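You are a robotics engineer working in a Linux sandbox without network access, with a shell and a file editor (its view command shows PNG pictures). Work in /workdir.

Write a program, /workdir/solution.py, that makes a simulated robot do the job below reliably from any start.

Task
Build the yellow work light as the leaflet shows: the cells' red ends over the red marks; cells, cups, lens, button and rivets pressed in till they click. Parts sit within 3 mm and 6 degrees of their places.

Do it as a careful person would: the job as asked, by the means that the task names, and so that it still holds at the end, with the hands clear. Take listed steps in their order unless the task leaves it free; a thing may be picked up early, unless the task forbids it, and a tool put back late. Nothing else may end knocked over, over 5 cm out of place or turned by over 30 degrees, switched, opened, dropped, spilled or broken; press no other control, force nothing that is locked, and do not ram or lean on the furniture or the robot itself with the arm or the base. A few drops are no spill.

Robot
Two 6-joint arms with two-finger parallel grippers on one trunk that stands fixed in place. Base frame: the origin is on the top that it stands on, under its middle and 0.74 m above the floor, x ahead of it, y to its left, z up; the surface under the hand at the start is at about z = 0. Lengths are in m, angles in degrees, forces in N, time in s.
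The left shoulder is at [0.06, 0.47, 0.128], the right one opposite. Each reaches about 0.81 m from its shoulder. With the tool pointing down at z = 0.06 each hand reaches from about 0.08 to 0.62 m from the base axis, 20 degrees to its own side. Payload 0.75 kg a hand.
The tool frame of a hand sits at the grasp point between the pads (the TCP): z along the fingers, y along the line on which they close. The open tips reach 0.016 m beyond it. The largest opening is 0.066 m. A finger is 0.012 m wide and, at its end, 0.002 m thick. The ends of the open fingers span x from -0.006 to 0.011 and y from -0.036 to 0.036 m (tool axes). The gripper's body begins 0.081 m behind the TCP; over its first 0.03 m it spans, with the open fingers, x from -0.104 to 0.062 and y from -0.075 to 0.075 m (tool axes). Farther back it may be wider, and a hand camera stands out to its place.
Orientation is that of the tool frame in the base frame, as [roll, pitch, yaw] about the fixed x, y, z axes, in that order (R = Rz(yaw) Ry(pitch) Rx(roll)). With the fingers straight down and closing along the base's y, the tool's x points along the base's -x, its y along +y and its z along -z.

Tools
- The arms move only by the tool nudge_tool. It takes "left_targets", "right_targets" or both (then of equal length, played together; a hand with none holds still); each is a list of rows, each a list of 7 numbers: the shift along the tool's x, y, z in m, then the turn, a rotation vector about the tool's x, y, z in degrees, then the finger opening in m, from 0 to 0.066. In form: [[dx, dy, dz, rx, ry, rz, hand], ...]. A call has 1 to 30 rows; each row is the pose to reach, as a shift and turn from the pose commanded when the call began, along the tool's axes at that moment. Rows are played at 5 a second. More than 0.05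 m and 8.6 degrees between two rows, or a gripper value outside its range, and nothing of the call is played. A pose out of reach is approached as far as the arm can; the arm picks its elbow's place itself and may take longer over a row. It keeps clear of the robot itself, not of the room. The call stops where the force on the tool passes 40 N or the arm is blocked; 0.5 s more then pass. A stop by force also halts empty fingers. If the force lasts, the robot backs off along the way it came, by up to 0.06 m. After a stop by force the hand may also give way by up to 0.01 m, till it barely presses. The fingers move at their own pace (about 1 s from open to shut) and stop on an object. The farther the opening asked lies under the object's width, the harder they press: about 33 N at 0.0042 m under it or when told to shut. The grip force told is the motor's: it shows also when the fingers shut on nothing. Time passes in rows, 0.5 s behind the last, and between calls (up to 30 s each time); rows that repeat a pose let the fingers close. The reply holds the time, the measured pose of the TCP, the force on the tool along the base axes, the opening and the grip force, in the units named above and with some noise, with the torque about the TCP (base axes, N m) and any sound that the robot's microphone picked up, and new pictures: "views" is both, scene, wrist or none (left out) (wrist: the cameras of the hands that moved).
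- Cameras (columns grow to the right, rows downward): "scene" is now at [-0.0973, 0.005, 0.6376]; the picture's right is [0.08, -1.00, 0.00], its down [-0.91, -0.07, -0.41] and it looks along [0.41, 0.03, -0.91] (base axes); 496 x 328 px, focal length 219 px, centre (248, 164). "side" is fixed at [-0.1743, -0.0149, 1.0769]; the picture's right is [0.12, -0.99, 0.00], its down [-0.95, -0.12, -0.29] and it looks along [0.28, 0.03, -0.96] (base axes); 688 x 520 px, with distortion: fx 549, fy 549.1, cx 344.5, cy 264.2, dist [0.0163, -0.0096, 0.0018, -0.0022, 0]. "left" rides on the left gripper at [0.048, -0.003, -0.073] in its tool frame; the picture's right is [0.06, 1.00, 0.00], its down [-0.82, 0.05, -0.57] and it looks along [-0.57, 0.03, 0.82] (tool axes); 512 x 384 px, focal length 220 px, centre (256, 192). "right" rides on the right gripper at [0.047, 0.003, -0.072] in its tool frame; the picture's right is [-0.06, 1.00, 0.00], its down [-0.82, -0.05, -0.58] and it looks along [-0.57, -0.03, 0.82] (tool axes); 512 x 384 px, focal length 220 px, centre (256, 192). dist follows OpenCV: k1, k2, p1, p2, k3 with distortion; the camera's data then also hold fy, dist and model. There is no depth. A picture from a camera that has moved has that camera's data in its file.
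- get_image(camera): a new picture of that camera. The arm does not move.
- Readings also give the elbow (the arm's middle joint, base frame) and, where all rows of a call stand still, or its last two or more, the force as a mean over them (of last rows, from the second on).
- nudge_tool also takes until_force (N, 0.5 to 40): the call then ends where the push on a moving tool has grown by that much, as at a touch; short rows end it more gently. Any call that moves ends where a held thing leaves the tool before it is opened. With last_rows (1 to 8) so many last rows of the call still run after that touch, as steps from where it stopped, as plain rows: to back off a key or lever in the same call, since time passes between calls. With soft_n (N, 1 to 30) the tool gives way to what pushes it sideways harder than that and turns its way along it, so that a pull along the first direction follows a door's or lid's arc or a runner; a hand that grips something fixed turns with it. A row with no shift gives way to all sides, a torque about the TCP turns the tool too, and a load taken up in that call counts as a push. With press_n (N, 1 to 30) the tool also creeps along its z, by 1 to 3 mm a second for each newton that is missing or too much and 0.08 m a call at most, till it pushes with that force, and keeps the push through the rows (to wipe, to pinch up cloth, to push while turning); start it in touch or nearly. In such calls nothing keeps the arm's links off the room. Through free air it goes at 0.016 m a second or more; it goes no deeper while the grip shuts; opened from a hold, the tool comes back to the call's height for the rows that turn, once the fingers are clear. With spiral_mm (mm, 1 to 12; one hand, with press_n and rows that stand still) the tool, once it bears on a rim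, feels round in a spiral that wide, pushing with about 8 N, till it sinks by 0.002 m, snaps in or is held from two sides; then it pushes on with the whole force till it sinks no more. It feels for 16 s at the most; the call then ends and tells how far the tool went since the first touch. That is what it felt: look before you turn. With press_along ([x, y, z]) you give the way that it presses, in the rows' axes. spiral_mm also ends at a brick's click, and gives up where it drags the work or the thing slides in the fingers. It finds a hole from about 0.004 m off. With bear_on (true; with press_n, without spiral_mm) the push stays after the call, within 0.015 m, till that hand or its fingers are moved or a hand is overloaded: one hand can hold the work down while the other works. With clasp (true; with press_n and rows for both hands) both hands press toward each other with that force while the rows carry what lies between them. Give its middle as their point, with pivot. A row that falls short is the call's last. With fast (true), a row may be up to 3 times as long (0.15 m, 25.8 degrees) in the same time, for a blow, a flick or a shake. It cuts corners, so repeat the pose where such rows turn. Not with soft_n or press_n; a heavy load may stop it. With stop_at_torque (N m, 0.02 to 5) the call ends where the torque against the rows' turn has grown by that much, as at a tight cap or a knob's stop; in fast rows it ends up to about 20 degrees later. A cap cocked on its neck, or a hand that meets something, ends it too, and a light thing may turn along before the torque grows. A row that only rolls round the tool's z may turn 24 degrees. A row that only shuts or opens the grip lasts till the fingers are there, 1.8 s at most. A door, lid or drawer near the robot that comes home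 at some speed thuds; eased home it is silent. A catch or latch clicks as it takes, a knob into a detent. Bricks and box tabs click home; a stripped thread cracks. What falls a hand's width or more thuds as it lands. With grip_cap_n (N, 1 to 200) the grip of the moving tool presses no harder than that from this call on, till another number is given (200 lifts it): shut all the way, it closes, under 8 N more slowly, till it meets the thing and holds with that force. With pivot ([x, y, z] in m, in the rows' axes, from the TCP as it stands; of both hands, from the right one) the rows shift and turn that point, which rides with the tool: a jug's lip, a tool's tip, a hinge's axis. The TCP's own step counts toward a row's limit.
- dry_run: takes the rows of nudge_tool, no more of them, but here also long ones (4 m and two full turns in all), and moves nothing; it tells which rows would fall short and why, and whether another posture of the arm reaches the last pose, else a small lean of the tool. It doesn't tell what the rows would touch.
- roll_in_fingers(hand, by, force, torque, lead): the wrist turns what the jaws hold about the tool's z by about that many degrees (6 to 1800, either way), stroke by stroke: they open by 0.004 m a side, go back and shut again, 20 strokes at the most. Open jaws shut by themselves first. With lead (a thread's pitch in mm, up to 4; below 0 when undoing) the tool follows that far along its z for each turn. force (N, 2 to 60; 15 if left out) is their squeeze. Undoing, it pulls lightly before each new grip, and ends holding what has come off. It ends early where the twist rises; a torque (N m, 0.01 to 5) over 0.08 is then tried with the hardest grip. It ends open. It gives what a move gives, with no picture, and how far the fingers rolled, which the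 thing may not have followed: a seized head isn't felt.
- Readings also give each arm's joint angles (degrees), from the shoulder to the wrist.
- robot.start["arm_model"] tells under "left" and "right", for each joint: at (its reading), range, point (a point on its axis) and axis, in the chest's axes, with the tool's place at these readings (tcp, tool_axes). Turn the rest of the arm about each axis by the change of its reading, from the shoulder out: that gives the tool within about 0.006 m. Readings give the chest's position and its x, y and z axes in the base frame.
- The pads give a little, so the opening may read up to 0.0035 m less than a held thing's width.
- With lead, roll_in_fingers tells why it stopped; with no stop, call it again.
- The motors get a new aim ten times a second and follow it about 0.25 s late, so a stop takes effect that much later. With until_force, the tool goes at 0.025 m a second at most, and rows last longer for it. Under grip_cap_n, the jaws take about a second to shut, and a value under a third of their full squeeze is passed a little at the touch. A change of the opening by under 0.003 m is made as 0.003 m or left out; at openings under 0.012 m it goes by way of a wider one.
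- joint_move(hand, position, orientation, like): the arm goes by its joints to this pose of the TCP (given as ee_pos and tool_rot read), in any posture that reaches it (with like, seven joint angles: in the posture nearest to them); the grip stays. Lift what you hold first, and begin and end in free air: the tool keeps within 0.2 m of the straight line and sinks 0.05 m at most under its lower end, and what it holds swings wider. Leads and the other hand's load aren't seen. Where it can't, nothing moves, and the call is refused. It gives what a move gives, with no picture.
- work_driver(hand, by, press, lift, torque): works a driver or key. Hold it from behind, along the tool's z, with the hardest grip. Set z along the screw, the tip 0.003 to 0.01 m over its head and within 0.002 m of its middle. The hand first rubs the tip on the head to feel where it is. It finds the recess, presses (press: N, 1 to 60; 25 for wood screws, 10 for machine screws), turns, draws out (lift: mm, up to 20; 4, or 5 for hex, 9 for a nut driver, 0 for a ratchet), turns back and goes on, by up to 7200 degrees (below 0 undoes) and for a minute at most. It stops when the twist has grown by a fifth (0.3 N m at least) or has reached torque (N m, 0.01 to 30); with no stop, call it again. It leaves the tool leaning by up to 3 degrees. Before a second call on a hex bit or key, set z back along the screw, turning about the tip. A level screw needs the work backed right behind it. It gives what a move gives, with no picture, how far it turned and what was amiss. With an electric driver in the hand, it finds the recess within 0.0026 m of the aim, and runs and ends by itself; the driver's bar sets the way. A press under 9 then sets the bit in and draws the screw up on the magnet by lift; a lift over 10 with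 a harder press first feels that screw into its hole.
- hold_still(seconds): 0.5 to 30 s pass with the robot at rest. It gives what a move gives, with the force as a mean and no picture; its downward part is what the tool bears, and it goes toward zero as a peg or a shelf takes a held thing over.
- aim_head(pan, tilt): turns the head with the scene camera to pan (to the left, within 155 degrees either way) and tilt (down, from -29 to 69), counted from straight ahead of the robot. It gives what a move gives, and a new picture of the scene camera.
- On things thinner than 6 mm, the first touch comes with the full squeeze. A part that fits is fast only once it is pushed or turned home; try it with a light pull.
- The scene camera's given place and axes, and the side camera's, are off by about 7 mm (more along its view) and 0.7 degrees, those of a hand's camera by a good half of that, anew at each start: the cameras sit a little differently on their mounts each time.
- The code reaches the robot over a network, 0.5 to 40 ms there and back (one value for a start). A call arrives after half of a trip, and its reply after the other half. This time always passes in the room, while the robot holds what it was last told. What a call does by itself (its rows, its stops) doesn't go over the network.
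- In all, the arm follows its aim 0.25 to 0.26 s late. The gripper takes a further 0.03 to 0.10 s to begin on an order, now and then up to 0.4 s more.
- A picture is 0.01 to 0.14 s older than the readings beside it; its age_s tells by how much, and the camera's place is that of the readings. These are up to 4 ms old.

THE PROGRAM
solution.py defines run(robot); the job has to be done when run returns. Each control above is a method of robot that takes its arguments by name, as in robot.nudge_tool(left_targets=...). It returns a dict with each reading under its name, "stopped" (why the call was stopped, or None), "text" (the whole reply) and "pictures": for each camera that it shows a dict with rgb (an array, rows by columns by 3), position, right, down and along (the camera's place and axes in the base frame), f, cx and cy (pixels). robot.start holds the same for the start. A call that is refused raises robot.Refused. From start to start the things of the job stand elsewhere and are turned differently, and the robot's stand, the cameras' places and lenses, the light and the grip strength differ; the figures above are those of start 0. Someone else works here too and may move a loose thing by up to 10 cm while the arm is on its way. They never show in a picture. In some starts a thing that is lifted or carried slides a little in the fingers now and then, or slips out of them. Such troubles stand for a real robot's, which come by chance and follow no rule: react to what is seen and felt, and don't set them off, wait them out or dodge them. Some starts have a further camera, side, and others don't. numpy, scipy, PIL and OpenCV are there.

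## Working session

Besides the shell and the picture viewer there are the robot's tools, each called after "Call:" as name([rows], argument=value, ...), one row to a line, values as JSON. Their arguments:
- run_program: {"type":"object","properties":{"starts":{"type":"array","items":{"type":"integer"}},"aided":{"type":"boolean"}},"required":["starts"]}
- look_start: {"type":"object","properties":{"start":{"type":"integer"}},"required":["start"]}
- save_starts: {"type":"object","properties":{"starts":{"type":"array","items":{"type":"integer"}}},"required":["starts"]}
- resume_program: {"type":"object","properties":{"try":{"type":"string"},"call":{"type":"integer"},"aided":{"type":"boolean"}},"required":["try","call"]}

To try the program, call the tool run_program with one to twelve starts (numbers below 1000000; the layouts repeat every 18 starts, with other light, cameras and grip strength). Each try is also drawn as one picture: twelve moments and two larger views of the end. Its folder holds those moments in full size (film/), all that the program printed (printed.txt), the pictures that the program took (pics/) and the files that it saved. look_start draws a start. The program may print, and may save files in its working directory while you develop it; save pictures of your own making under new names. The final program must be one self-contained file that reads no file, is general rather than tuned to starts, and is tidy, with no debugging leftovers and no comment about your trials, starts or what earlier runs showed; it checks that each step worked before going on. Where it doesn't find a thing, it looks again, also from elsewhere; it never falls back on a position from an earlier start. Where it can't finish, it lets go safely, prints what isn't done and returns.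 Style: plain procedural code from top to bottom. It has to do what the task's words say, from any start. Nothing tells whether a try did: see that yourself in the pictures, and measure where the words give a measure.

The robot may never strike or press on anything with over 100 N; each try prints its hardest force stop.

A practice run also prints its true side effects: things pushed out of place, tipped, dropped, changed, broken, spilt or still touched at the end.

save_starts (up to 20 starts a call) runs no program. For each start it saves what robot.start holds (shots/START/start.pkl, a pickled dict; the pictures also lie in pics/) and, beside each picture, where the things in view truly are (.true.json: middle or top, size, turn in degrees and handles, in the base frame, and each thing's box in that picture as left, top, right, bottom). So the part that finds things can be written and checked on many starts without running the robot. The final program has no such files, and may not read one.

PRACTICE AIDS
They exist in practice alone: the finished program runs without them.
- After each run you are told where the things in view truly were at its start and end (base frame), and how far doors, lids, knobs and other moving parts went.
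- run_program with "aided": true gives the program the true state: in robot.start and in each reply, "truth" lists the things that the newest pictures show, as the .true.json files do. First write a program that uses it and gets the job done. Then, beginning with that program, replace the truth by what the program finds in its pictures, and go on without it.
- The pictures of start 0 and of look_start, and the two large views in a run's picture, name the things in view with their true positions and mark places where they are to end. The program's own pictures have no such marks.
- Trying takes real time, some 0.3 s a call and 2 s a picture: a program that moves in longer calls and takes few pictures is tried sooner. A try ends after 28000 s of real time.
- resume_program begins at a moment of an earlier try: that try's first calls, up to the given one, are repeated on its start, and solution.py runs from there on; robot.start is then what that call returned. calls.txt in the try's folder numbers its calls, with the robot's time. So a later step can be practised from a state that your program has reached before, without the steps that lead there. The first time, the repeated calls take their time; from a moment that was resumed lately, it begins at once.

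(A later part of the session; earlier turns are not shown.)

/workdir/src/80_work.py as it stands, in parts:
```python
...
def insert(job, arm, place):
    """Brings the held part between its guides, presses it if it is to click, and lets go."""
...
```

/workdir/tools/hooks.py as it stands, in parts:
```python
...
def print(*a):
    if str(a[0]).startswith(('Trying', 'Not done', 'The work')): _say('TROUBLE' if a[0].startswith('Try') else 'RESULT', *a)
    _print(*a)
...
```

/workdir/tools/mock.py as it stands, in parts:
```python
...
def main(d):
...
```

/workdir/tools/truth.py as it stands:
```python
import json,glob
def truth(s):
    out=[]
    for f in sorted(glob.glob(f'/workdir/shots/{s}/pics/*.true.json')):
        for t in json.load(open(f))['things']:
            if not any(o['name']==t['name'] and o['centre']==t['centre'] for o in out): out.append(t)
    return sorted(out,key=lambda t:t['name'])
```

```bash
cd /workdir; cat src/70_plan.py src/80_work.py src/90_run.py
```

```text
# ---------------------------------------------------------------------------------------------
# Choosing grips and places
# ---------------------------------------------------------------------------------------------

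# A part that cannot be taken to its seat at a lower cost is first laid down elsewhere.
DEAREST = 18


def grasps(kind):
    """The tool's poses in a part's axes that grip it, each with its cost and the part's width there."""
    grip, level = GRIPS[kind], [(lean, 0) for lean in (0, 10, -10, 20, -20, 30, -30) + (39, 45) * (kind == "rivet")]
    rolled = [(lean, 12 * side) for lean in (0, 20, -20) for side in SIDES] * (kind in ("cell", "rivet"))
    by_ends = [(DEAREST, 23, shift(7) @ turn(z=90), level)] * (kind == "rivet")
    for cost, width, way, slants in [(0, grip["width"], np.eye(4), level + rolled)] + by_ends:
        for (lean, roll), along, spin in product(slants, grip["alongs"], range(0, 360, grip["spin"])):
            sine, depth = np.sin(lean * RAD), grip["contact"] - grip["low"] - abs(roll) * (width + 10) / 160
            tip = shift(along + depth * sine, 0, grip["contact"]) @ turn(x=roll) @ shift(z=5 * abs(sine) - depth)
            yield (cost + abs(lean) / 8 + abs(roll) / 2.5 + abs(along - grip["alongs"][0]) / 15, width,
                   inv(lying(kind)) @ way @ turn(z=spin) @ tip @ turn(y=180 - lean) @ inv(TIP))


def pose_cost(arm, pose, opening, around, headroom, overlap=1):
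    """How ill a pose suits an arm: infinite if it is out of reach, or the fingers overlap something by more than allowed."""
    if not suits(arm, pose, 4) or not suits(arm, raised(pose, headroom), 1):
        return np.inf
    q, points = joints_for(arm, pose), apply(pose, hand_points(opening))
    body = min(clearance(around, points[:len(BODY)], 7), points[:len(BODY), 2].min() - 3)
    gap = clearance(around, points[len(BODY):], body) if body > -1 else -np.inf
    repeats = sum(np.linalg.norm((pose - tried)[:3] * (50, 50, 50, 1)) < 25 for tried in arm["tried"])
    awkward = max(0, 48 - q[2]) / 8 + max(0, 30 - q[4]) / 8 + abs(q[5]) / 200
    return (7 - gap) ** 2 / 5 + 10 * (gap < -1) + awkward + 1.5 * repeats if gap > -overlap else np.inf


def admitted(job, arm, pose, opening):
    """Whether the robot, which keeps clear of itself, lets a hand come to a pose beside its own arm's base."""
    inward = (SHOULDERS[arm["hand"]] - pose[:3, 3]) * (1, 1, 0)
    rows = rows_for(dict(arm, grip=opening), [joints_for(arm, shift(*3 * unit(inward)) @ pose)])
    return np.linalg.norm(inward) > 220 or "no clear posture" not in job["robot"].dry_run(**rows)["text"]


def plan(job, thing, pose, targets, limit=np.inf):
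    """The best arm, grasp, opening and target for bringing a part from a pose to one of the targets, or None."""
    around, best = obstacles(job, thing), None
    for arm in (arm for arm in job["arms"].values() if arm["known"]):
        for cost, width, grasp in grasps(thing["kind"]):
            if cost >= limit:
                continue
            extra, opening = min((pose_cost(arm, pose @ grasp, width + room, around, 70, 5) + (11 - room) / 4, min(width + room, 66))
                                 for room in (11, 6, 4))
            for target in targets if cost + extra < limit and admitted(job, arm, pose @ grasp, opening) else ():
                camera = apply(target @ grasp, (60, 0, 0)) - job["back"]["pose"][:3, 3]
                total = cost + extra + min(np.linalg.norm(camera[:2]), 160) / 80 + 5 * ((target @ grasp)[2, 0] < -0.6)
                total += pose_cost(arm, target @ grasp, width + 6, around, 45) if total < limit else 0
                if total < limit:
                    limit = total
                    best = {"cost": total, "arm": arm, "grasp": grasp, "width": width, "opening": opening, "target": target}
    return best


def seats(job, kind, seat):
    """The equal poses at which the fingers can leave a part in its seat."""
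    above = job["back"]["pose"] @ raised(seat, FITS[kind]["release"])
    return [above @ turn(z=spin) for spin in range(0, 360, FITS[kind]["spin"])]


def spines(places, length):
    """Points along the middle of a footprint, for rows of x, y and heading."""
    along = np.linspace(-length / 2, length / 2, int(length / 25) + 2)
    x, y, yaw = places.T[..., None]
    return np.dstack([x + along * np.cos(yaw * RAD), y + along * np.sin(yaw * RAD), 4 + 0 * x * along])


def from_shoulder(hand, points):
    return np.linalg.norm(points[..., :2] - SHOULDERS[hand][:2], axis=-1)


def grid(xs, ys, yaws):
    return np.stack(np.meshgrid(xs, ys, yaws), axis=-1).reshape(-1, 3).astype(float)


def choose_site(job):
    """Where to build the light so that the fewest parts have to be handled twice, and what lies in the way there."""
    back = job["back"]
    places = np.vstack([np.r_[back["pose"][:2, 3], heading(back["pose"][:, 0])],
                        grid(range(154, 400, 12), range(-156, 157, 12), range(0, 180, 15))])
    middle, ends = spines(places, 170), spines(places, 192)[:, (0, -1)]
    far = {hand: from_shoulder(hand, ends).max(axis=1) for hand in SHOULDERS}
    cost = 1.2 * (np.arange(len(places)) > 0) + np.maximum(np.minimum(*far.values()) - 480, 0) / 100
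    cost += 100 * (np.maximum(*far.values()) > 690) + 100 * (np.minimum(*far.values()) > 560)
    cost[1:] += 100 * (from_shoulder(nearer_arm(job, back)["hand"], places[1:]) > 545)
    fixed = obstacles(job, *job["things"])
    for obstacle, room in zip(fixed, (110, 60, 80, 80, 75, 60)):
        cost += np.maximum(room - ground_gaps(obstacle, middle).min(axis=1), 0) / 5
    gaps = []
    for thing in (thing for thing in job["things"] if thing is not back):
        gap = ground_gaps((shape_of(thing), inv(thing["pose"]), 0), middle).min(axis=1) - 30
        gap[0] = 99
        gaps.append((thing, gap))
        cost += (100 if thing["kind"] == "stand" else 1.1) * (gap < 14) + 0.3 * ramp(-gap, -30, -14)
        if thing["kind"] != "stand":
            cost += np.min([np.maximum(ramp(far[hand], 552, 580), ramp(from_shoulder(hand, thing["pose"][:3, 3]), 560, 600))
                            for hand in SHOULDERS], axis=0)
    best = cost.argmin()
    return flat(*places[best]), sorted(((gap[best], thing) for thing, gap in gaps if gap[best] < 40), key=lambda pair: pair[0])


def free_spots(job, thing, site):
    """Poses on the bare table, clear of the site, that suit a part which is to go there."""
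    kind = thing["kind"]
    length, width = FOOTPRINTS[kind][:2]
    places = grid(range(110, 440, 20), range(-400, 401, 20), (0,) if kind in ROUND else range(0, 360, 30))
    middle = spines(places, length - width)
    around = obstacles(job, thing) + [(SHAPES["back"], inv(site), 10)]
    gap = np.min([ground_gaps(obstacle, middle).min(axis=1) - obstacle[2] for obstacle in around], axis=0) - width / 2
    near = min(SHOULDERS, key=lambda hand: from_shoulder(hand, site[:3, 3]))
    serving = [hand for hand in SHOULDERS if hand == near or from_shoulder(hand, spines(np.array(
        [np.r_[site[:2, 3], heading(site[:, 0])]]), 192)).max() < 560]
    reach = np.min([from_shoulder(hand, places) for hand in serving], axis=0)
    fetch = from_shoulder(nearer_arm(job, thing)["hand"], places)
    cost = (np.maximum(50 - gap, 0) / 10 + np.maximum(abs(reach - 400) - 90, 0) / 15 + np.maximum(fetch - 520, 0) / 15
            + np.linalg.norm(places[:, :2] - footing(thing)[:2, 3], axis=1) / 150)
    while True:
        best = np.where(gap > 12, cost, np.inf).argmin()
        if gap[best] <= 12:
            return
        here = np.linalg.norm(places[:, :2] - places[best, :2], axis=1)
        yield [flat(*place) @ lying(kind) for place in places[(here < 1) & (gap > max(12, min(gap[best], 50) - 10))]]
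        gap[here < 45] = 0


def plan_aside(job, thing, site, then=None):
    """A plan for laying a part on a free spot, from which it can go to one of the poses `then`, or None."""
    for spots in islice(free_spots(job, thing, site), 10):
        if then:
            onward = [(choice["cost"], spot) for spot in spots if (choice := plan(job, thing, spot, then, DEAREST - 2))]
            spots = [spot for cost, spot in onward if cost < min(cost for cost, _ in onward) + 1.5]
        elif thing["kind"] not in ROUND:
            spots = sorted(spots, key=lambda spot: np.linalg.norm(step_between(thing["pose"], spot)[3:]))[:5]
        spots = [spot @ turn(z=spin) for spot in spots for spin in (range(0, 360, 45) if thing["kind"] in ROUND else (0,))]
        if spots and (choice := plan(job, thing, thing["pose"], spots)):
            return choice
    return None


# ---------------------------------------------------------------------------------------------
# Picking up, laying down and pressing in
# ---------------------------------------------------------------------------------------------

ASIDES = [(0, 0), (0, 0), (0, 0), (1, 0.7), (-1, -0.7), (-1, 0.7), (1, -0.7)]


def pick(job, thing, choice):
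    arm, grasp, kind = choice["arm"], choice["grasp"], thing["kind"]
    hover = apply(thing["pose"], skin(kind))[:, 2].max() - apply(thing["pose"] @ grasp, TIP[:3, 3])[2] + 10
    arm["tried"] += [thing["pose"] @ grasp, choice["target"] @ grasp]
    take_turn(job, arm)
    arm["grip"] = choice["opening"]
    travel(job, arm, raised(thing["pose"] @ grasp, hover + 8))
    run_up(job, arm, raised(thing["pose"] @ grasp, hover))
    if not locate(job, look(job, arm), thing, 9):
        raise Trouble("the %s has moved" % kind)
    goal = thing["pose"] @ grasp
    align(job, arm, raised(goal, hover), TIP[:3, 3], 1.3)
    sink(job, arm, goal)
    if height_over(arm, goal) > 3:
        rise(job, arm, hover)
        raise Trouble("the fingers did not get round the %s" % kind)
    set_grip(job, arm, 0)
    arm.update(held=thing, width=choice["width"], hold=inv(stepped(grasp, step_between(goal, tool(arm)) * (1, 0, 1, 0, 1, 0))))
    if not on_light(job, kind, thing["pose"]):
        thing["home"] = thing["pose"]
    check_hold(arm)
    rise(job, arm, 22)
    check_hold(arm)
    find_hold(job, arm, look(job, arm))


def let_go(job, arm, height):
    """Opens a little, but not so far that the fingers' backs bear on anything, and goes up."""
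    thing = arm["held"]
    thing["pose"], arm["held"] = tool(arm) @ arm["hold"], None
    set_grip(job, arm, arm["width"] + 6)
    if arm["opening"] < arm["grip"] - 0.8:
        set_grip(job, arm, arm["opening"] - 3.2)
    rise(job, arm, height)
    set_grip(job, arm, 66)


def lay_down(job, arm, target):
    thing = arm["held"]
    travel(job, arm, raised(target, 20) @ inv(arm["hold"]))
    find_hold(job, arm, look(job, arm))
    run_up(job, arm, raised(target, 10) @ inv(arm["hold"]))
    sink(job, arm, raised(target, -2) @ inv(arm["hold"]))
    let_go(job, arm, apply(target, skin(thing["kind"]))[:, 2].max() + 20)
    thing["pose"] = resting(job, thing["kind"], thing["pose"])[0]
    locate(job, look(job, arm), thing, 12)


def set_aside(job, thing, site, then=None):
    thing["troubles"] = thing.get("troubles", 0) + 1
    choice = plan_aside(job, thing, site, then)
    if choice is None:
        raise Trouble("the %s cannot be gripped" % thing["kind"])
    pick(job, thing, choice)
    lay_down(job, choice["arm"], choice["target"])
    thing.update(troubles=0, laid=True)


def put_back(job, arm):
    """Lays the held part where it came from, or on another free spot."""
    thing = arm["held"]
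    around = obstacles(job, thing)
    for spots in chain([[thing["home"]]], islice(free_spots(job, thing, job["back"]["pose"]), 10)):
        costs = [pose_cost(arm, spot @ inv(arm["hold"]), arm["width"] + 7, around, 45) for spot in spots]
        if min(costs) < np.inf:
            return lay_down(job, arm, spots[np.argmin(costs)])
    raise Trouble("there is no room for the %s" % thing["kind"])


def feel(job, arm):
    """Feels round in a small spiral for the way in."""
    play(job, arm, [arm["aim"]] * 2, press_n=6, spiral_mm=3, press_along=(-tool(arm)[2, :3]).tolist())
    arm.update(aim=arm["joints"], adrift=True)


def press(job, arm, forces):
    """Bears straight down with the fingertips, harder and harder, till something clicks."""
    aim, q, clicks = aim_at(arm, arm["joints"]), arm["joints"] + arm["offsets"], job["clicks"]
    levers = np.array([((tool(arm) - forward(arm["hand"], q + step)) @ TIP)[2, 3] for step in np.eye(6) * 0.01]) / (10 * RAD)
    for force in forces:
        reply = play(job, arm, [aim + GIVE * levers * (force - less) for less in (3, 0, 0)])
        if job["clicks"] > clicks or reply["stopped"]:
            break
    play(job, arm, [(arm["aim"] + aim_at(arm, arm["joints"])) / 2, arm["joints"] + lead(arm["joints"], 0)])


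def track_light(job, view):
    """Corrects the light's pose as far as a picture adds to what is known."""
    back = job["back"]
    fit = refine(view, shape_of(back), back["pose"], belief(back["pose"], (1, 1, 1, 0.3, 0.3, 0.3)), neighbours(job, back), (4, 3, 2.5, 2))
    if fit["score"] > 0.4 and fit["count"] > 15:
        back["pose"] = fit["pose"]


def doubt_at(point, certainty):
    """How far sideways a point of the light may be off, where a picture gives its pose this certainty."""
    lever = np.c_[np.eye(3), np.cross(np.eye(3), point).T * RAD][:2]
    return np.sqrt(np.linalg.eigvalsh(lever @ np.linalg.inv(certainty / 8 + belief(np.eye(4), (5, 5, 2, 1, 1, 3))[1]) @ lever.T).max())


def foresee(job, arm, pose):
    """The certainty that a picture from this pose would give of the light, past the held part."""
    back, view = job["back"], dict(arm["optics"], pose=pose @ arm["mount"])
    lines = outline(view, shape_of(back), back["pose"], [(shape_of(arm["held"]), pose @ arm["hold"])])
    seen = inv(view["pose"]) @ back["pose"]
    slopes = edge_slopes(view, seen, lines["edges"][:, :3], image_normals(view, seen, lines["edges"])[1])
    return 0.6 * slopes.T @ (slopes * lines["weight"][:, None])


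def find_light(job, view):
    job["light lost"] = not (locate(job, view, job["back"], 10) or locate(job, view, job["back"], 28))
    return not job["light lost"]


def sight_seat(job, arm, goal, seat):
    """Looks at the light past the held part, from near the pose at which the part goes in."""
    back, around, choices = job["back"], obstacles(job, arm["held"]), []
    beside = unit(goal[:3, 1] * (1, 1, 0))
    for forth, aside in ((forth, aside) for forth in (-15, 15, 50, 85) for aside in (0, -60, 60)):
        pose = within_reach(arm, shift(*(forth * np.cross((0, 0, 1), beside) + aside * beside)) @ raised(goal, 30))
        if suits(arm, pose, 0) and clearance(around, apply(pose, moving_points(arm)), 8) >= 8:
            choices.append((doubt_at(seat, foresee(job, arm, pose)), np.hypot(forth, aside) / 250, pose))
    for doubt, _, pose in sorted(choices, key=lambda choice: sum(choice[:2]))[:3]:
        travel(job, arm, pose, easing=0.6)
        if find_light(job, look(job, arm)) and doubt_at(seat, back["certainty"]) < doubt + 1.2:
            return
    raise Trouble("the %s's seat is not in sight" % arm["held"]["kind"])


def held_level(job, arm, place):
    """Whether the held part is still level. One that has pivoted on a wall would jam if it were pressed."""
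    find_hold(job, arm, look(job, arm))
    return (arm["held"]["pose"] @ inv(job["back"]["pose"] @ place))[2, 2] > np.cos(4 * RAD)


def correct_depth(arm, early):
    """A part that touches down too early lies farther along the camera's line of sight than was thought."""
    sight = unit((arm["hold"] - arm["mount"])[:3, 3])
    drop = -tool(arm)[2, :3] @ sight
    if drop > 0.5 and early > 0:
        arm["hold"] = shift(*sight * min(early, 5) / drop) @ arm["hold"]


def insert(job, arm, place):
    """Brings the held part between its guides, presses it if it is to click, and lets go."""
    back, kind, clicks = job["back"], arm["held"]["kind"], job["clicks"]
    fit = FITS[kind]
    hover, pressed = fit["entry"] - fit["release"] + 5, fit["clicks"] and not fit["release"]

    def goal(height, aside=(0, 0)):
        return back["pose"] @ shift(*aside, height) @ place @ inv(arm["hold"])

    def under(height):
        return job["clicks"] > clicks or height_over(arm, goal(-fit["release"])) < height

    for attempt, aside in enumerate(ASIDES):
        sight_seat(job, arm, goal(hover), place[:3, 3])
        travel(job, arm, goal(hover + 5), 4)
        run_up(job, arm, goal(hover))
        view = look(job, arm)
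        find_hold(job, arm, view)
        track_light(job, view)
        align(job, arm, goal(hover, aside), arm["hold"][:3, 3], 0.6)
        sink(job, arm, goal(0 if fit["release"] else -2, aside))
        check_hold(arm)
        if not under(fit["guided"]) and attempt % 2:
            feel(job, arm)
        elif kind == "rivet":
            correct_depth(arm, height_over(arm, goal(hover - 5.5)))
        if pressed and job["clicks"] == clicks and under(max(fit["guided"], 6)) and (kind != "cell" or held_level(job, arm, place)):
            press(job, arm, (10, 17, 24, 31))
        if job["clicks"] > clicks or under(fit["snug"] + 0.25 * attempt) and (attempt or not pressed):
            return let_go(job, arm, 45)
        rise(job, arm, 10 - height_over(arm, goal(hover)))
    raise Trouble("the %s does not go in" % kind)


def tamp(job, thing):
    """Presses a part that stands in its guides with the fingertips."""
    kind, back = thing["kind"], job["back"]
    top = apply(inv(back["pose"]), thing["pose"][:3, 3] * (1, 1, 0) + (0, 0, apply(thing["pose"], skin(kind))[:, 2].max()))
    opening, around = 12 if kind == "cup" else 0, obstacles(job, thing)
    choices = [(arm, shift(*top) @ turn(z=yaw) @ turn(y=180 - lean) @ inv(TIP), lean)
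               for arm in job["arms"].values() for yaw in range(0, 360, 30) for lean in (0, 12, -12, 24)]
    costs = [pose_cost(arm, back["pose"] @ place, opening, around, 40) + abs(lean) / 4
             + np.linalg.norm(step_between(tool(arm), back["pose"] @ place)) / 150 for arm, place, lean in choices]
    if min(costs) == np.inf:
        raise Trouble("the %s cannot be pressed" % kind)
    arm, place, _ = choices[np.argmin(costs)]
    arm["tried"].append(back["pose"] @ place)
    take_turn(job, arm)
    arm["grip"] = opening
    travel(job, arm, raised(back["pose"] @ place, 22))
    clicks, meant = job["clicks"], inv(back["pose"]) @ thing["pose"]
    if not find_light(job, look(job, arm)):
        raise Trouble("the light is not where it was")
    thing["pose"] = back["pose"] @ meant
    run_up(job, arm, raised(back["pose"] @ place, 8))
    align(job, arm, raised(back["pose"] @ place, 8), TIP[:3, 3], 1.2)
    sink(job, arm, raised(back["pose"] @ place, -14))
    if job["clicks"] == clicks:
        press(job, arm, (12, 19, 26, 33, 50))
    rise(job, arm, 45)
    set_grip(job, arm, 66)


def add_to_light(job, thing, seat):
    back, (x, y, z) = job["back"], seat[:3, 3]
    if thing["kind"] == "cell":
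        added = [box(x - 32.3, x + 20.3, -6.5, 6.5, 5, 19, "green", False), box(x + 20.3, x + 32.3, -6.5, 6.5, 5, 19, "red", False)]
    else:
        added = [(kind, tuple(np.add(size, (x, y, z, x, y, z) if kind == "box" else (x, y, z, z, 0, 0))), surface, edges)
                 for kind, size, surface, edges in SOLIDS[form_of(thing)] if (kind, surface) != ("box", "hole")]
    back["solids"] = back.get("solids", SOLIDS["back"]) + added
    back["shape"] = shape(back["solids"], 2.5)
    forget(job, thing)
    job["left"][thing["kind"]] -= 1
    for arm in job["arms"].values():
        arm["tried"] = []


def next_part(job, kind):
    """The part to take next: one that was left on the light, else the least tried and nearest."""
    misled = sum(kind == other for other, _ in job["refuted"]) % 4 > 1
    for search in (sweep, survey) if misled else (survey, sweep):
        if not things_of(job, kind):
            search(job, kind)
    if not things_of(job, kind):
        job["refuted"] = []
        raise Trouble("no %s is in sight" % kind)
    return min(things_of(job, kind), key=lambda thing: (
        not on_light(job, kind, thing["pose"]), thing.get("troubles", 0),
        from_shoulder(nearer_arm(job, thing)["hand"], thing["pose"][:3, 3]) * (not thing.get("laid"))))


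def lies_home(job, view, thing, seat):
    """Whether a picture leaves no doubt that a part lies level and down on its seat."""
    if not locate(job, view, thing, 6):
        return True
    off = step_between(job["back"]["pose"] @ seat, thing["pose"])
    return off[2] < 2.8 and (inv(job["back"]["pose"]) @ thing["pose"])[2, 2] > np.cos(3.5 * RAD)


def fit_part(job, kind, seat):
    """One go at a step of the leaflet; tells whether the step is done."""
    if np.linalg.norm((job["site"] - job["back"]["pose"])[:2, 3]) > 40 and not any(prepare_site(job) for _ in range(8)):
        return False
    thing = next_part(job, kind)
    if not inspect(job, nearer_arm(job, thing), thing):
        return False
    targets = seats(job, kind, seat)
    choice = plan(job, thing, thing["pose"], targets, DEAREST)
    if choice is None:
        set_aside(job, thing, job["back"]["pose"], targets)
        return False
    arm, place = choice["arm"], inv(job["back"]["pose"]) @ choice["target"]
    pick(job, thing, choice)
    clicks = job["clicks"]
    insert(job, arm, place)
    view = look(job, arm)
    track_light(job, view)
    if FITS[kind]["clicks"] and job["clicks"] == clicks:
        tamp(job, thing)
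    done = job["clicks"] > clicks if FITS[kind]["clicks"] else lies_home(job, view, thing, seat)
    if done:
        add_to_light(job, thing, seat)
    return done


def regain_light(job):
    """Finds the light again, with the head's camera if a hand's does not, and with it what lies on it."""
    back, before = job["back"], job["back"]["pose"]
    riders = [thing for thing in job["things"] if on_light(job, thing["kind"], thing["pose"])]
    if not seek(job, nearer_arm(job, back), back):
        back["pose"] = glimpse(job, "back" if job["left"]["front"] else "front", before)
        if not seek(job, nearer_arm(job, back), back):
            back["pose"] = before
            raise Trouble("the light is not in sight")
    for thing in riders:
        thing["pose"] = back["pose"] @ inv(before) @ thing["pose"]
    job["light lost"] = False


def recover(job):
    """Frees the hands after a trouble, and finds the light again if it was lost."""
    for arm in job["arms"].values():
        thing = arm["held"]
        if thing and not holding(arm):
            thing.update(pose=resting(job, thing["kind"], tool(arm) @ arm["hold"])[0], sure=False)
            arm["held"] = None
            rise(job, arm, 35)
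        if arm["held"]:
            put_back(job, arm)
        elif arm["grip"] < 66:
            rise(job, arm, 20)
            set_grip(job, arm, 66)
    if job["light lost"]:
        regain_light(job)


def prepare_site(job):
    """One go at getting the back to where it can be built on; tells whether it is there."""
    back = job["back"]
    site, near = choose_site(job)
    if np.linalg.norm(step_between(site, back["pose"])[[0, 1, 5]]) < 12:
        job["site"] = site
        return True
    arm = nearer_arm(job, back)
    for gap, thing in near:
        if not thing["sure"]:
            inspect(job, arm, thing)
            return False
    if near and near[0][0] < 14:
        if inspect(job, arm, near[0][1]):
            set_aside(job, near[0][1], site)
        return False
    choice = plan(job, back, back["pose"], [site, site @ turn(z=180)])
    if choice is None:
        raise Trouble("the back cannot be gripped")
    job["light lost"] = True
    pick(job, back, choice)
    lay_down(job, choice["arm"], choice["target"])
    job["light lost"], job["site"] = False, site
    return True


def persist(job, tries, step, *details):
    for _ in range(tries):
        try:
            recover(job)
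            if step(job, *details):
                return True
        except Trouble as trouble:
            print("Trying again:", trouble)
    return False


def find_back(job):
    back = job["back"] = next_part(job, "back")
    if not calibrate(job, nearer_arm(job, back)):
        forget(job, back)
    return back["sure"]


def correct_head(job):
    """Learns from the back, whose place is known now, how far off the head's camera is."""
    bias = (job["back"]["pose"] - glimpse(job, "back", job["back"]["pose"]))[:3, 3]
    if np.linalg.norm(bias) < 50:
        job["bias"], job["leaflet"] = bias, shift(*bias) @ job["leaflet"]
        for thing in job["things"]:
            thing["pose"] = thing["pose"] if thing["sure"] else shift(*bias) @ thing["pose"]
    return True


def ready_arms(job):
    job["light lost"] = not all(arm["known"] or calibrate(job, arm) for arm in job["arms"].values())
    return not job["light lost"]


def new_job(robot):
    arms = {hand: {"hand": hand, "offsets": np.zeros(6), "mount": nominal_mount(hand), "known": False,
                   "grip": 66.0, "adrift": True, "held": None, "tried": []} for hand in SHOULDERS}
    job = {"robot": robot, "arms": arms, "things": [], "refuted": [], "bias": np.zeros(3), "leaflet": flat(470, 0, 0),
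           "leaflet seen": False, "light lost": False, "clicks": 0,
           "left": {kind: max(1, sum(kind == step[0] for step in STEPS)) for kind in FOOTPRINTS}}
    take_readings(job, robot.start)
    for arm in arms.values():
        arm["aim"] = arm["joints"]
    return job


def build(job, steps):
    """Works through the leaflet's steps, and gives those that are left."""
    while steps and persist(job, 14, fit_part, *steps[0]):
        steps = steps[1:]
    return steps


def run(robot):
    job = new_job(robot)
    ready = all(persist(job, tries, step) for tries, step in ((4, find_back), (2, correct_head), (16, prepare_site), (3, ready_arms)))
    left = build(job, STEPS) if ready else STEPS
    job["light lost"] = False
    persist(job, 3, clear_hands)
    print("Not done: " + ", ".join(kind for kind, _ in left) if left else "The work light is built.")
```

```bash
cd /workdir; cat src/30_vision.py src/35_fingers.py; cat tools/hooks.py; cat /tmp/m1.txt
```

```text
# ---------------------------------------------------------------------------------------------
# Fitting shapes to pictures
# ---------------------------------------------------------------------------------------------

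def colour_features(rgb):
    """Brightness and two colour ratios of every pixel, counted from the blue mat's."""
    r, g, b = np.log(rgb + 8).transpose(2, 0, 1)
    features = np.dstack([(r + g + b) / 3, r - b, g - (r + b) / 2])
    some = features[::4, ::4].reshape(-1, 3)
    light = some[(some[:, 0] > np.percentile(some[:, 0], 90) - 0.9) & (abs(some[:, 2]) < 0.15)]
    some = light if len(light) > 50 else some
    mat = np.percentile(some, 8, axis=0)
    for _ in range(3):
        mat = np.median(some[np.argsort(abs(some[:, 1] - mat[1]))[:max(20, (abs(some[:, 1] - mat[1]) < 0.07).sum())]], axis=0)
    return features - mat


def make_view(picture, pose):
    rgb = cv2.GaussianBlur(np.asarray(picture["rgb"], np.float32), (0, 0), 0.7)
    return {
        "rgb": rgb,
        "features": colour_features(rgb),
        "pose": pose,
        "f": float(picture["f"]),
        "centre": np.float32([picture["cx"], picture["cy"]]) - 0.5,
        "open": np.ones(rgb.shape[:2], np.float32),
        "maps": {},
    }


def project(view, points):
    """Pixels of points given in the camera's axes."""
    return view["centre"] + view["f"] * points[..., :2] / np.maximum(points[..., 2:], 1.0)


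def rays(view, pixels):
    pixels = np.asarray(pixels, float)
    return np.concatenate([(pixels - view["centre"]) / view["f"], np.ones(pixels.shape[:-1] + (1,))], axis=-1)


def sample(image, pixels):
    spots = np.ascontiguousarray(pixels, np.float32).reshape(len(pixels), -1, 2)
    return cv2.remap(image, spots, None, cv2.INTER_LINEAR).reshape(pixels.shape[:-1] + image.shape[2:])


def likeness(view, surface):
    if surface not in view["maps"]:
        middle, spread = np.float32(COLOURS[SURFACES[surface]])
        off = (view["features"] - middle) / spread
        view["maps"][surface] = (1 + np.einsum("ijk,ijk->ij", off, off) / 6) ** -4.5
    return view["maps"][surface]


def glitter(view):
    """Chrome has no colour of its own; it shows as a patch full of small edges."""
    slope = np.hypot(*np.gradient(view["features"][..., 0]))
    grain = np.percentile(slope, 35)
    busy = ramp(slope, 3 * grain + 0.01, 5 * grain + 0.035)
    return cv2.morphologyEx(np.float32(busy), cv2.MORPH_CLOSE, cv2.getStructuringElement(cv2.MORPH_ELLIPSE, (9, 9)))


def share(view, inner, outer):
    """For each pixel, how surely it shows the surface `inner` rather than `outer` or a stranger."""
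    if (inner, outer) not in view["maps"]:
        own = likeness(view, inner)
        own = own / (own + likeness(view, outer) + 0.004)
        view["maps"][inner, outer] = (own + glitter(view)) / 2 if SURFACES[inner] == "chrome" else own
    return view["maps"][inner, outer]


def cast(solid, origin, directions):
    """Where rays first meet a shape: their lengths and the surfaces that they meet."""
    d = np.where(abs(directions) < 1e-9, 1e-9, directions)
    boxes, slow = solid["boxes"], np.float32(1 / d)
    enter, leave = np.float32(0), np.float32(np.inf)
    for axis in range(3):
        a = np.float32(boxes[:, axis] - origin[axis]) * slow[:, axis, None]
        b = np.float32(boxes[:, axis + 3] - origin[axis]) * slow[:, axis, None]
        enter, leave = np.maximum(enter, np.minimum(a, b)), np.minimum(leave, np.maximum(a, b))
    x, y, z0, z1, r0, r1 = solid["cones"].T
    dx, dy, dz = d[:, :1], d[:, 1:2], d[:, 2:]
    x, y, slope = origin[0] - x, origin[1] - y, (r1 - r0) / (z1 - z0)
    r = r0 + slope * (origin[2] - z0)
    a, b, c = dx * dx + dy * dy - (slope * dz) ** 2, x * dx + y * dy - r * slope * dz, x * x + y * y - r * r
    low, high = (z0 - origin[2]) / dz, (z1 - origin[2]) / dz
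    first, last = np.minimum(low, high), np.maximum(low, high)
    with np.errstate(invalid="ignore", divide="ignore"):
        flank = (-b - np.sqrt(b * b - a * c)) / a
        flank = np.where((flank >= first) & (flank <= last), flank, np.inf)
    cones = np.where((a * first + 2 * b) * first + c <= 0, first, flank)
    lengths = np.c_[np.where(enter <= leave, enter, np.inf), np.where(cones > 0, cones, np.inf)]
    nearest = lengths.argmin(axis=1)
    return lengths[np.arange(len(d)), nearest], solid["surfaces"][nearest]


def render(view, bodies, pixels):
    """The depth, the surface and the body's number that the camera would see at these pixels."""
    directions = rays(view, pixels)
    depth, surface, owner = np.full(len(pixels), np.inf), np.zeros(len(pixels), int), np.full(len(pixels), -1)
    for number, (solid, pose) in enumerate(bodies):
        eye = inv(pose) @ view["pose"]
        lengths, surfaces = cast(solid, eye[:3, 3], directions @ eye[:3, :3].T)
        nearer = lengths < depth
        depth[nearer], surface[nearer], owner[nearer] = lengths[nearer], surfaces[nearer], number
    return depth, surface, owner


def image_normals(view, seen, edges):
    pixels = project(view, apply(seen, edges[:, :3]))
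    ahead = project(view, apply(seen, edges[:, :3] + 0.1 * edges[:, 3:])) - pixels
    return pixels, unit(ahead)[:, ::-1] * (1, -1), np.linalg.norm(ahead, axis=1) * 10


def outline(view, solid, pose, others=()):
    """The shape's visible edges between two surfaces; each one's normal leads from `inner` to `outer`."""
    if "inner" in solid:
        return solid
    seen = inv(view["pose"]) @ pose
    eye = inv(seen)[:3, 3]
    edges = [solid["edges"]]
    for x, y, z0, z1, r0, r1 in solid["flanks"]:
        radius, distance = r0 + (r1 - r0) * (eye[2] - z0) / (z1 - z0), np.hypot(eye[0] - x, eye[1] - y)
        for side in (-1, 1) if distance > abs(radius) + 0.5 else ():
            a = np.arctan2(eye[1] - y, eye[0] - x) + side * np.arccos(radius / distance)
            ends = [(x + r * np.cos(a), y + r * np.sin(a), z) for r, z in ((r0, z0), (r1, z1))]
            edges.append(along_line(*ends, solid["spacing"]))
    edges = np.vstack(edges)
    pixels, normals, stretch = image_normals(view, seen, edges)
    depth = apply(seen, edges[:, :3])[:, 2]
    keep = (depth > 20) & (sample(view["open"], pixels) > 0.99)
    edges, pixels, normals, stretch, depth = (a[keep] for a in (edges, pixels, normals, stretch, depth)) if keep.any() else (
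        a[:1] for a in (edges, pixels, normals, stretch, depth))
    bodies = [(solid, pose), *others]
    (near_a, face_a, own_a), (near_b, face_b, own_b) = (render(view, bodies, pixels + s * normals) for s in (-0.25, 0.25))
    flip = (own_a != 0) | ((own_b == 0) & (face_a == 0))
    edges[flip, 3:] *= -1
    normals[flip] *= -1
    inner, outer = np.where(flip, face_b, face_a), np.where(flip, face_a, face_b)
    keep = keep.any() & (inner != outer) & (np.maximum(near_a, near_b) > depth - 1.5) & ((own_a == 0) | (own_b == 0))
    edges, pixels, normals, stretch, inner, outer = (a[keep] for a in (edges, pixels, normals, stretch, inner, outer))
    wide = (render(view, bodies, pixels - 2 * normals)[1] == inner) & (render(view, bodies, pixels + 2 * normals)[1] == outer)
    weight = np.minimum(stretch * solid["spacing"] / 3, 1)
    return {"edges": edges[wide], "inner": inner[wide], "outer": outer[wide], "weight": weight[wide]}


def shares(view, lines, pixels):
    values = np.zeros(pixels.shape[:-1], np.float32)
    for inner, outer in set(zip(lines["inner"], lines["outer"])):
        chosen = (lines["inner"] == inner) & (lines["outer"] == outer)
        values[chosen] = sample(share(view, inner, outer), pixels[chosen])
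    return values


def find_edges(view, lines, pixels, normals, reach):
    """Looks along each normal for an edge of the right colours: its offset and how sure it is."""
    offsets = np.arange(-2 * round(reach) - 5, 2 * round(reach) + 6) / 2
    spots = pixels[:, None] + offsets[None, :, None] * normals[:, None]
    sideways = normals[:, None, ::-1] * (1, -1)
    profile = sum(sample(view["rgb"], spots + s * sideways) for s in (-1, 0, 1)) / 3
    slope = np.linalg.norm(profile[:, 2:] - profile[:, :-2], axis=2)[:, 3:-3]
    inside, clear = shares(view, lines, spots), sample(view["open"], spots)
    contrast = np.maximum(inside[:, :-10] - inside[:, 10:], 0) * clear[:, :-10] * clear[:, 10:]
    before, here, after = slope[:, :-2], slope[:, 1:-1], slope[:, 2:]
    sure = np.sqrt(contrast) * (here >= before) * (here > after) * here / (here + 6)
    best = (sure * (0.2 + here / (here.max(axis=1, keepdims=True) + 1e-6)) * np.exp(-(offsets[5:-5] / reach) ** 2)).argmax(axis=1)
    before, here, after, sure = (a[np.arange(len(best)), best] for a in (before, here, after, sure))
    fraction = np.clip((after - before) / (2 * (2 * here - before - after) + 1e-6), -0.5, 0.5)
    return offsets[5:-5][best] + fraction / 2, sure


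def edge_slopes(view, seen, points, normals):
    """How far each edge moves along its normal for a small step of the body."""
    at = apply(seen, points)
    pull = np.c_[normals, -(normals * at[:, :2]).sum(axis=1) / at[:, 2]] * view["f"] / at[:, 2:] @ seen[:3, :3]
    return np.c_[pull, np.cross(points, pull) * RAD]


def belief(pose, spread, axes=None):
    """A pose with its certainty, from the spreads of its six freedoms along `axes` (the base's if none)."""
    into = np.kron(np.eye(2), (pose if axes is None else inv(axes) @ pose)[:3, :3]) / np.array(spread, float)[:, None]
    return pose, into.T @ into


def refine(view, solid, pose, prior, others=(), reaches=(6, 4, 2.5, 2)):
    """Draws a shape's edges onto the picture's, held by a prior belief."""
    result = {"pose": pose, "score": 0.0, "count": 0.0, "certainty": np.zeros((6, 6))}
    for number, reach in enumerate(reaches):
        if number in (0, len(reaches) // 2):
            lines = outline(view, solid, pose, others)
        if len(lines["edges"]) < 6:
            return dict(result, score=0.0)
        points, seen = lines["edges"][:, :3], inv(view["pose"]) @ pose
        pixels, normals, _ = image_normals(view, seen, lines["edges"])
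        offsets, sure = find_edges(view, lines, pixels, normals, reach)
        found = pixels + offsets[:, None] * normals
        for scale in (reach / 2, reach / 3, reach / 4):
            seen = inv(view["pose"]) @ pose
            miss = ((found - project(view, apply(seen, points))) * normals).sum(axis=1)
            weight = lines["weight"] * sure / (1 + (miss / scale) ** 2) ** 2
            slopes = edge_slopes(view, seen, points, normals)
            certainty = slopes.T @ (slopes * weight[:, None])
            pose = stepped(pose, np.linalg.solve(certainty + prior[1], slopes.T @ (weight * miss)
                                                 + prior[1] @ step_between(pose, prior[0])))
        count = (lines["weight"] * np.minimum(2 * sure, 1) * np.exp(-(miss / 1.2) ** 2)).sum()
        result = {"pose": pose, "score": count / lines["weight"].sum(), "count": count, "certainty": certainty,
                  "lines": lines, "found": found, "normals": normals, "miss": miss, "weight": weight}
    return result


def merit(fit):
    return fit["score"] * np.sqrt(fit["count"])


def slide(view, solid, pose, radius, others=(), axes=((1, 0, 0), (0, 1, 0))):
    """Slides a shape by up to `radius` along two axes: the best match with the picture, and its pose."""
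    lines = outline(view, solid, pose, others)
    if len(lines["edges"]) < 6:
        return 0.0, pose
    lines = {key: value[::len(value) // 200 + 1] for key, value in lines.items()}
    seen = inv(view["pose"]) @ pose
    points, normals = apply(seen, lines["edges"][:, :3]), np.float32(image_normals(view, seen, lines["edges"])[1])
    steps = np.linspace(-radius, radius, 2 * int(radius * view["f"] / np.linalg.norm(points, axis=1).mean() / 2) + 3)
    moves = np.stack(np.meshgrid(steps, steps), axis=-1).reshape(-1, 2) @ np.array(axes)
    pixels = project(view, np.float32(points)[:, None] + np.float32(moves @ view["pose"][:3, :3]))
    inside, outside = (pixels + s * normals[:, None] for s in (-2, 2))
    match = (shares(view, lines, inside) - shares(view, lines, outside)) * sample(view["open"], outside)
    score = lines["weight"] @ match / (lines["weight"].sum() + 5) * (1 - 0.1 * (moves ** 2).sum(axis=1) / radius ** 2)
    return score.max(), shift(*moves[score.argmax()]) @ pose


# ---------------------------------------------------------------------------------------------
# The fingers as a hand's camera sees them
# ---------------------------------------------------------------------------------------------

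# Points of a finger in the tool's axes, with y counted outward from the finger's gripping face.
FINGER_EDGES = np.array([[(14.4, 13.7, -12.6), (8.8, 2.3, 14.5)], [(7.0, 0.0, 16.35), (0.0, 0.0, 16.2)],
                         [(-2.3, 0.2, 13.8), (-23.6, 6.1, -45.2)]])
FINGER_HULLS = (
    [(8.5, 0, 16.3), (8.5, 1.6, 16.1), (-1.5, 0, 16.1), (20, 25, -40), (20, 5, -40), (-28, 7, -57), (-28, 40, -57)],
    [(x, y, z) for x, z in ((20, -38), (24, -42), (25.5, -47), (25, -54), (17, -60)) for y in (7, 34)],
    [(x, y, z) for x, z in ((17, -60), (-28, -57), (-45, -75), (0, -70)) for y in (8, 60)],
)
TIP = shift(3.5, 0, 16)


def finger_points(points, side, opening):
    return np.asarray(points, float) * (1, side, 1) + (0, side * opening / 2, 0)


def finger_lines(opening):
    edges = np.vstack([along_line(*finger_points(ends, side, opening)[::-side], 1.5)
                       for side in (-1, 1) for ends in FINGER_EDGES])
    count = len(edges)
    return {"edges": edges, "inner": np.full(count, SURFACES.index("black")), "outer": np.zeros(count, int),
            "weight": np.ones(count)}


def fit_mount(picture, nominal, opening):
    """Finds from the fingers' outline where the camera truly sits on its hand."""
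    view, lines = make_view(picture, nominal), finger_lines(opening)
    prior = belief(np.eye(4), (6, 6, 6, 0.3, 0.3, 0.3))
    fits = [refine(view, lines, shift(x, y, z), prior, reaches=(14, 8, 5, 3, 2, 2))
            for x in (-7, 0, 7) for y in (-7, 0, 7) for z in (-7, 0, 7)]
    return inv(max(fits, key=lambda fit: fit["score"])["pose"]) @ nominal


def hide_fingers(view, mount, opening):
    hidden = np.zeros(view["open"].shape, np.uint8)
    for side in (-1, 1):
        for hull in FINGER_HULLS:
            pixels = project(view, apply(inv(mount), finger_points(hull, side, opening)))
            cv2.fillConvexPoly(hidden, cv2.convexHull(np.round(np.clip(pixels, -5000, 5000)).astype(np.int32)), 1)
    view["open"] = np.float32(1 - cv2.dilate(hidden, np.ones((5, 5), np.uint8)))


# ===== development hooks (not part of the final program) =====
import pickle as _pk, time as _time, copy as _copy, os as _os, traceback as _tb
np.set_printoptions(precision=1, suppress=True, linewidth=220)
_S = {'calls': 0, 't': 0, 'truth': None, 'job': None, 'snaps': []}
_OUT = []
def _say(*a):
    line = '%3d %5.0f ' % (_S['calls'], _S['t']) + ' '.join(str(x) for x in a)
    _OUT.append(line)
    with open('trace.txt', 'a') as f: f.write(line + '\n')
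class _Robot:
    def __init__(self, r): self._r = r; self.start = r.start; self.Refused = r.Refused
    def __getattr__(self, n):
        def call(**k):
            r = getattr(self._r, n)(**k)
            if n != 'dry_run': _S['calls'] += 1
            _S['t'] = r.get('time', _S['t'])
            if r.get('truth'): _S['truth'] = r['truth']
            extra = [l for l in r['text'].split('\n') if not l.startswith(('time', 'left', 'right', 'chest', 'head', 'stops so', 'truth'))]
            if extra and n != 'dry_run': _say('   TEXT', ' | '.join(extra)[:260])
            _S['last'] = r
            return r
        return call
def _p(T): return np.r_[T[:3, 3], Rotation.from_matrix(T[:3, :3]).as_euler('xyz', degrees=True)]
def _state(job): return _pk.dumps({k: ({h: {a: b for a, b in arm.items() if a != 'optics'} for h, arm in v.items()} if k == 'arms' else v) for k, v in job.items() if k != 'robot'})
def _wrap(name, after=None, before=None):
    if name not in globals(): return
    f = globals()[name]
    def g(*a, **k):
        b = before(*a, **k) if before else None
        t = _time.process_time(); r = f(*a, **k); _S['dt'] = _time.process_time() - t
        if after: after(r, b, *a, **k)
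        return r
    globals()[name] = g
def _true(name):
    T = _S['truth'] or []
    T = T['things'] if isinstance(T, dict) else T
    return [t for t in T if name in t['name']]
_NAMES = {'back': 'light back', 'front': 'light front'}
def _rel():
    b = _true('light back')
    if not b: return ''
    B = flat(b[0]['centre'][0] * 1000, b[0]['centre'][1] * 1000, b[0]['yaw']); out = []
    for t in _true(''):
        c = apply(inv(B), np.array(t['centre']) * 1000)
        if abs(c[0]) < 110 and abs(c[1]) < 32 and t is not b[0]: out.append('%s%s y%d t%d' % (t['name'].split()[-1], c, wrap(t['yaw'] - b[0]['yaw']), t['tilt']))
    return 'back %s %s | ' % (b[0]['centre'], b[0]['yaw']) + '; '.join(out[-5:])
def _look(r, b, job, arm):
    _S['snaps'].append((_S['calls'], arm['hand'], _state(job), {k: v for k, v in r['picture'].items() if k != 'rgb'}, _S['truth']))
_wrap('look', _look)
_wrap('best_fit', lambda r, b, job, view, thing, radius: _say('  fit', thing['kind'], 'r%d' % radius, 's%.2f n%.0f' % (r['score'], r['count']), 'step', step_between(thing['pose'], r['pose']), 'at', _p(r['pose'] @ inv(lying(thing['kind'])))[[0, 1, 2, 5]], '%.1fs' % _S['dt']))
_wrap('find_hold', lambda r, b, job, arm, view: _say('  hold', b is not arm['hold'], 'step', step_between(inv(b), inv(arm['hold'])) * -1, 'open %.1f' % arm['opening']), lambda job, arm, view: arm['hold'])
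_wrap('track_light', lambda r, b, job, view: _say('  track', step_between(b, job['back']['pose'])), lambda job, view: job['back']['pose'])
_wrap('solve_arm', lambda r, b, arm, s, *a: _say('  solve', arm['hand'], len(s), 'misfit %.2f' % r[1], 'off', arm['offsets'], 'mount', step_between(arm['first mount'], arm['mount']), 'back', _p(r[0])[[0, 1, 5]], '%.1fs' % _S['dt']))
_wrap('sight_back', lambda r, b, *a: r[0] is None and _say('  sight_back failed'))
_wrap('sight_seat', lambda r, b, job, arm, goal, seat: _say('  sight', step_between(goal, tool(arm))[:2].round(), 'doubt %.2f' % doubt_at(seat, job['back']['certainty']), 'foreseen %.2f' % doubt_at(seat, foresee(job, arm, tool(arm)))))
def _plan(r, b, job, thing, pose, targets, *a):
    r = r or {'cost': np.inf}
    if pose is thing['pose']: _say(' plan', thing['kind'], 'cost %.1f' % r['cost'], *((r['arm']['hand'], 'open', r['opening'], 'tool', _p(pose @ r['grasp']), '->', _p(r['target'] @ r['grasp'])) if 'arm' in r else ()), '%.1fs' % _S['dt'])
_wrap('plan', _plan)
_wrap('choose_site', lambda r, b, job: _say(' site', _p(r[0])[[0, 1, 5]], [(round(g), t['kind'], t['sure']) for g, t in r[1]]))
_wrap('take_stock', lambda r, b, job, view: _say(' stock', 'leaf', _p(job['leaflet'])[[0, 1, 5]], ' '.join('%s(%.0f,%.0f)' % (t['kind'], *footing(t)[:2, 3]) for t in job['things']), '%.1fs' % _S['dt']))
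def _miss(arm, goal, point=TIP[:3, 3]): return np.r_[apply(tool(arm), point) - apply(goal, point), goal[:3, :3] @ step_between(goal, tool(arm))[3:]]
_wrap('align', lambda r, b, job, arm, goal, point, tol: _say('  align', _S['calls'] - b[0], 'from', b[1], 'to', _miss(arm, goal, point), 'trim', np.round(arm['bias'] * 100).astype(int)), lambda job, arm, goal, point, tol: (_S['calls'], _miss(arm, goal, point)))
def _sink_before(job, arm, goal): _S['sink'] = (goal, [])
def _sink_after(r, b, job, arm, goal): _say('  sink', ' '.join(_S['sink'][1]), 'miss', _miss(arm, goal)); _S['sink'] = None
_wrap('sink', _sink_after, _sink_before)
_wrap('play', lambda r, b, job, arm, *a, **k: _S.get('sink') and _S['sink'][1].append('%.1f,%.1f,%.1f/%.0f' % (*_miss(arm, _S['sink'][0])[:3], arm['force'][2])))
_wrap('reset_aim', lambda r, b, job, arm: _say('  reset', arm['hand'], np.round((arm['aim'] - arm['joints']) * 100).astype(int)))
_wrap('set_grip', lambda r, b, job, arm, o: o == 0 and _say('  grip %.1f' % arm['opening'], _S['last'][arm['hand'] + '_grasp_force']))
def _press_before(job, arm, *a): _S['sink'] = (tool(arm), [])
def _press_after(r, b, job, arm, *a): _say('  press', ' '.join(_S['sink'][1])); _S['sink'] = None
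_wrap('press', _press_after, _press_before)
_wrap('add_to_light', lambda r, b, job, thing, seat: _say('DONE', thing['kind'], 'by hand', _p(inv(job['back']['pose']) @ thing['pose'])[:3] - seat[:3, 3], _rel()))
_wrap('feel', lambda r, b, job, arm: _say('  feel moved', _miss(arm, b), 'F', arm['force']), lambda job, arm: tool(arm))
_print = print
def print(*a):
    if str(a[0]).startswith(('Trying', 'Not done', 'The work')): _say('TROUBLE' if a[0].startswith('Try') else 'RESULT', *a)
    _print(*a)
_wrap('tamp', None, lambda job, thing: _say(' tamp', _rel()))
_wrap('held_level', lambda r, b, *a: _say('  level', r))
_wrap('correct_depth', lambda r, b, arm, early: early > 0 and _say('  depth %.1f' % early))
_wrap('inspect', lambda r, b, job, arm, thing: _say(' inspect', thing['kind'], r))
def _checkpoint(job, kind, seat):
    n = [i for i, s in enumerate(STEPS) if s[1] is seat][0]; _S['job'] = job
    _say('STEP', n, kind)
    _pk.dump((n, _S['calls'], _state(job)), open('ck_%03d.pkl' % _S['calls'], 'wb'))
    if n >= _STOP: raise SystemExit
_wrap('fit_part', None, _checkpoint)
_run = run
def run(robot):
    R = _Robot(robot)
    try:
        if _RESUME:
            n, _S['calls'], st = _pk.load(open(_RESUME, 'rb')); job = _pk.loads(st); job['robot'] = R
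            job.setdefault('clicks', 0); job.setdefault('light lost', False); take_readings(job, robot.start)
            for arm in job['arms'].values(): arm['adrift'] = True
            build(job, STEPS[n:]); persist(job, 3, clear_hands)
        else:
            _run(R)
    except SystemExit:
        pass
    except Exception:
        _say('CRASH', _tb.format_exc()[-900:]); print(_OUT[-1])
    finally:
        _say('END', 'cpu %.0f' % _time.process_time()); print(_OUT[-1])
        _pk.dump(_S['snaps'], open('snaps.pkl', 'wb'))
```

```bash
cd /workdir; pkill -f tools/mock.py; sleep 1; cat > /tmp/prof.py <<'E'
import sys,faulthandler,glob,time
faulthandler.dump_traceback_later(100,exit=True)
sys.argv=['x']
sys.path.insert(0,'/workdir/tools')
import mock
f=mock.plan_aside
def g(job,thing,site,then=None):
    t=time.process_time(); r=f(job,thing,site,then); sys.stderr.write(f"aside {thing['kind']} {thing['pose'][:2,3]} {None if r is None else r['cost']} {time.process_time()-t:.1f}\n"); return r
mock.plan_aside=g
mock.main(glob.glob('/workdir/runs/01[01]_start18')[0])
E
OMP_NUM_THREADS=1 python3 /tmp/prof.py 2>&1 | tail -40
```

```text
aside rivet [ 77. 351.] None 29.4
aside rivet [337. 343.] 2.3966120311351173 20.2
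aside rivet [326. 136.] 5.2516413811829015 3.5
aside rivet [ 77. 351.] None 24.6
Timeout (0:01:40)!
Thread 0x00007fe0dbec2780 (most recent call first):
  File "<string>", line 35 in apply
  File "<string>", line 745 in clearance
  File "<string>", line 1423 in pose_cost
  File "<string>", line 1448 in plan
  File "<string>", line 1530 in plan_aside
  File "/tmp/prof.py", line 8 in g
  File "<string>", line 1597 in set_aside
  File "<string>", line 1800 in fit_part
  File "<string>", line 1877 in persist
  File "<string>", line 1920 in build
  File "<string>", line 1928 in run
  File "/workdir/tools/mock.py", line 65 in main
  File "/tmp/prof.py", line 10 in <module>
```

```bash
cd /workdir; cat tools/truth.py; python3 - <<'E'
import sys; sys.path.insert(0,'tools')
from truth import truth
for t in truth(0): print(t['name'],t['centre'],t['yaw'],t.get('size'))
E
ls /tmp/*.py tools; ls runs | tail -5
```

```text
import json,glob
def truth(s):
    out=[]
    for f in sorted(glob.glob(f'/workdir/shots/{s}/pics/*.true.json')):
        for t in json.load(open(f))['things']:
            if not any(o['name']==t['name'] and o['centre']==t['centre'] for o in out): out.append(t)
    return sorted(out,key=lambda t:t['name'])
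bar lens [0.432, 0.115, 0.006] 61.0 [0.142, 0.036, 0.011]
beam cup [0.428, -0.112, 0.008] -114.0 [0.03, 0.029, 0.016]
beam cup [0.475, -0.359, 0.008] -175.0 [0.03, 0.029, 0.016]
beam cup [0.193, -0.353, 0.008] 179.0 [0.03, 0.029, 0.016]
beam cup [0.051, -0.259, 0.008] -10.0 [0.03, 0.029, 0.016]
lamp strip [0.297, -0.383, 0.006] 84.0 [0.144, 0.048, 0.012]
lithium cell [0.161, 0.041, 0.009] -40.0 [0.065, 0.018, 0.018]
lithium cell [0.086, 0.139, 0.009] 151.0 [0.065, 0.018, 0.018]
push rivet [0.086, 0.344, 0.006] 54.0 [0.012, 0.012, 0.023]
push rivet [0.336, 0.332, 0.006] -4.0 [0.012, 0.012, 0.023]
push rivet [0.316, 0.141, 0.006] -116.0 [0.012, 0.012, 0.023]
push rivet [0.329, 0.151, 0.006] 24.0 [0.012, 0.012, 0.023]
rubber button [0.384, 0.225, 0.009] 130.0 [0.016, 0.016, 0.018]
switch board [0.17, 0.152, 0.012] -168.0 [0.028, 0.04, 0.024]
work light back [0.325, -0.036, 0.022] -90.0 [0.21, 0.056, 0.045]
work light front [0.378, -0.296, 0.017] -93.0 [0.21, 0.056, 0.034]
/tmp/a.py
/tmp/b.py
/tmp/c.py
/tmp/c2.py
/tmp/cf.py
/tmp/col.py
/tmp/d2.py
/tmp/dbg.py
/tmp/dbg13.py
/tmp/e1.py
/tmp/e2.py
/tmp/e3.py
/tmp/e4.py
/tmp/f.py
/tmp/h.py
/tmp/lz.py
/tmp/mp.py
/tmp/mp2.py
/tmp/mp3.py
/tmp/mp4.py
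/tmp/pb.py
/tmp/pf.py
/tmp/pr.py
/tmp/prof.py
/tmp/rv.py
/tmp/rv2.py
/tmp/rv3.py
/tmp/rv4.py
/tmp/rv5.py
/tmp/s1.py
/tmp/s2.py
/tmp/sol_019.py
/tmp/st.py
/tmp/sv.py
/tmp/t.py
/tmp/wl.py
/tmp/z.py

tools:
ba_back.py
base.py
cups.py
data.py
dev.py
ed.py
held.py
holds.py
holdset.py
hooks.py
kin.py
mk.sh
mock.py
mont.py
pfit.py
snap.py
tr.sh
truth.py
zoom.py
019_start67
019_start69
019_start71
019_start72
020_start57
```

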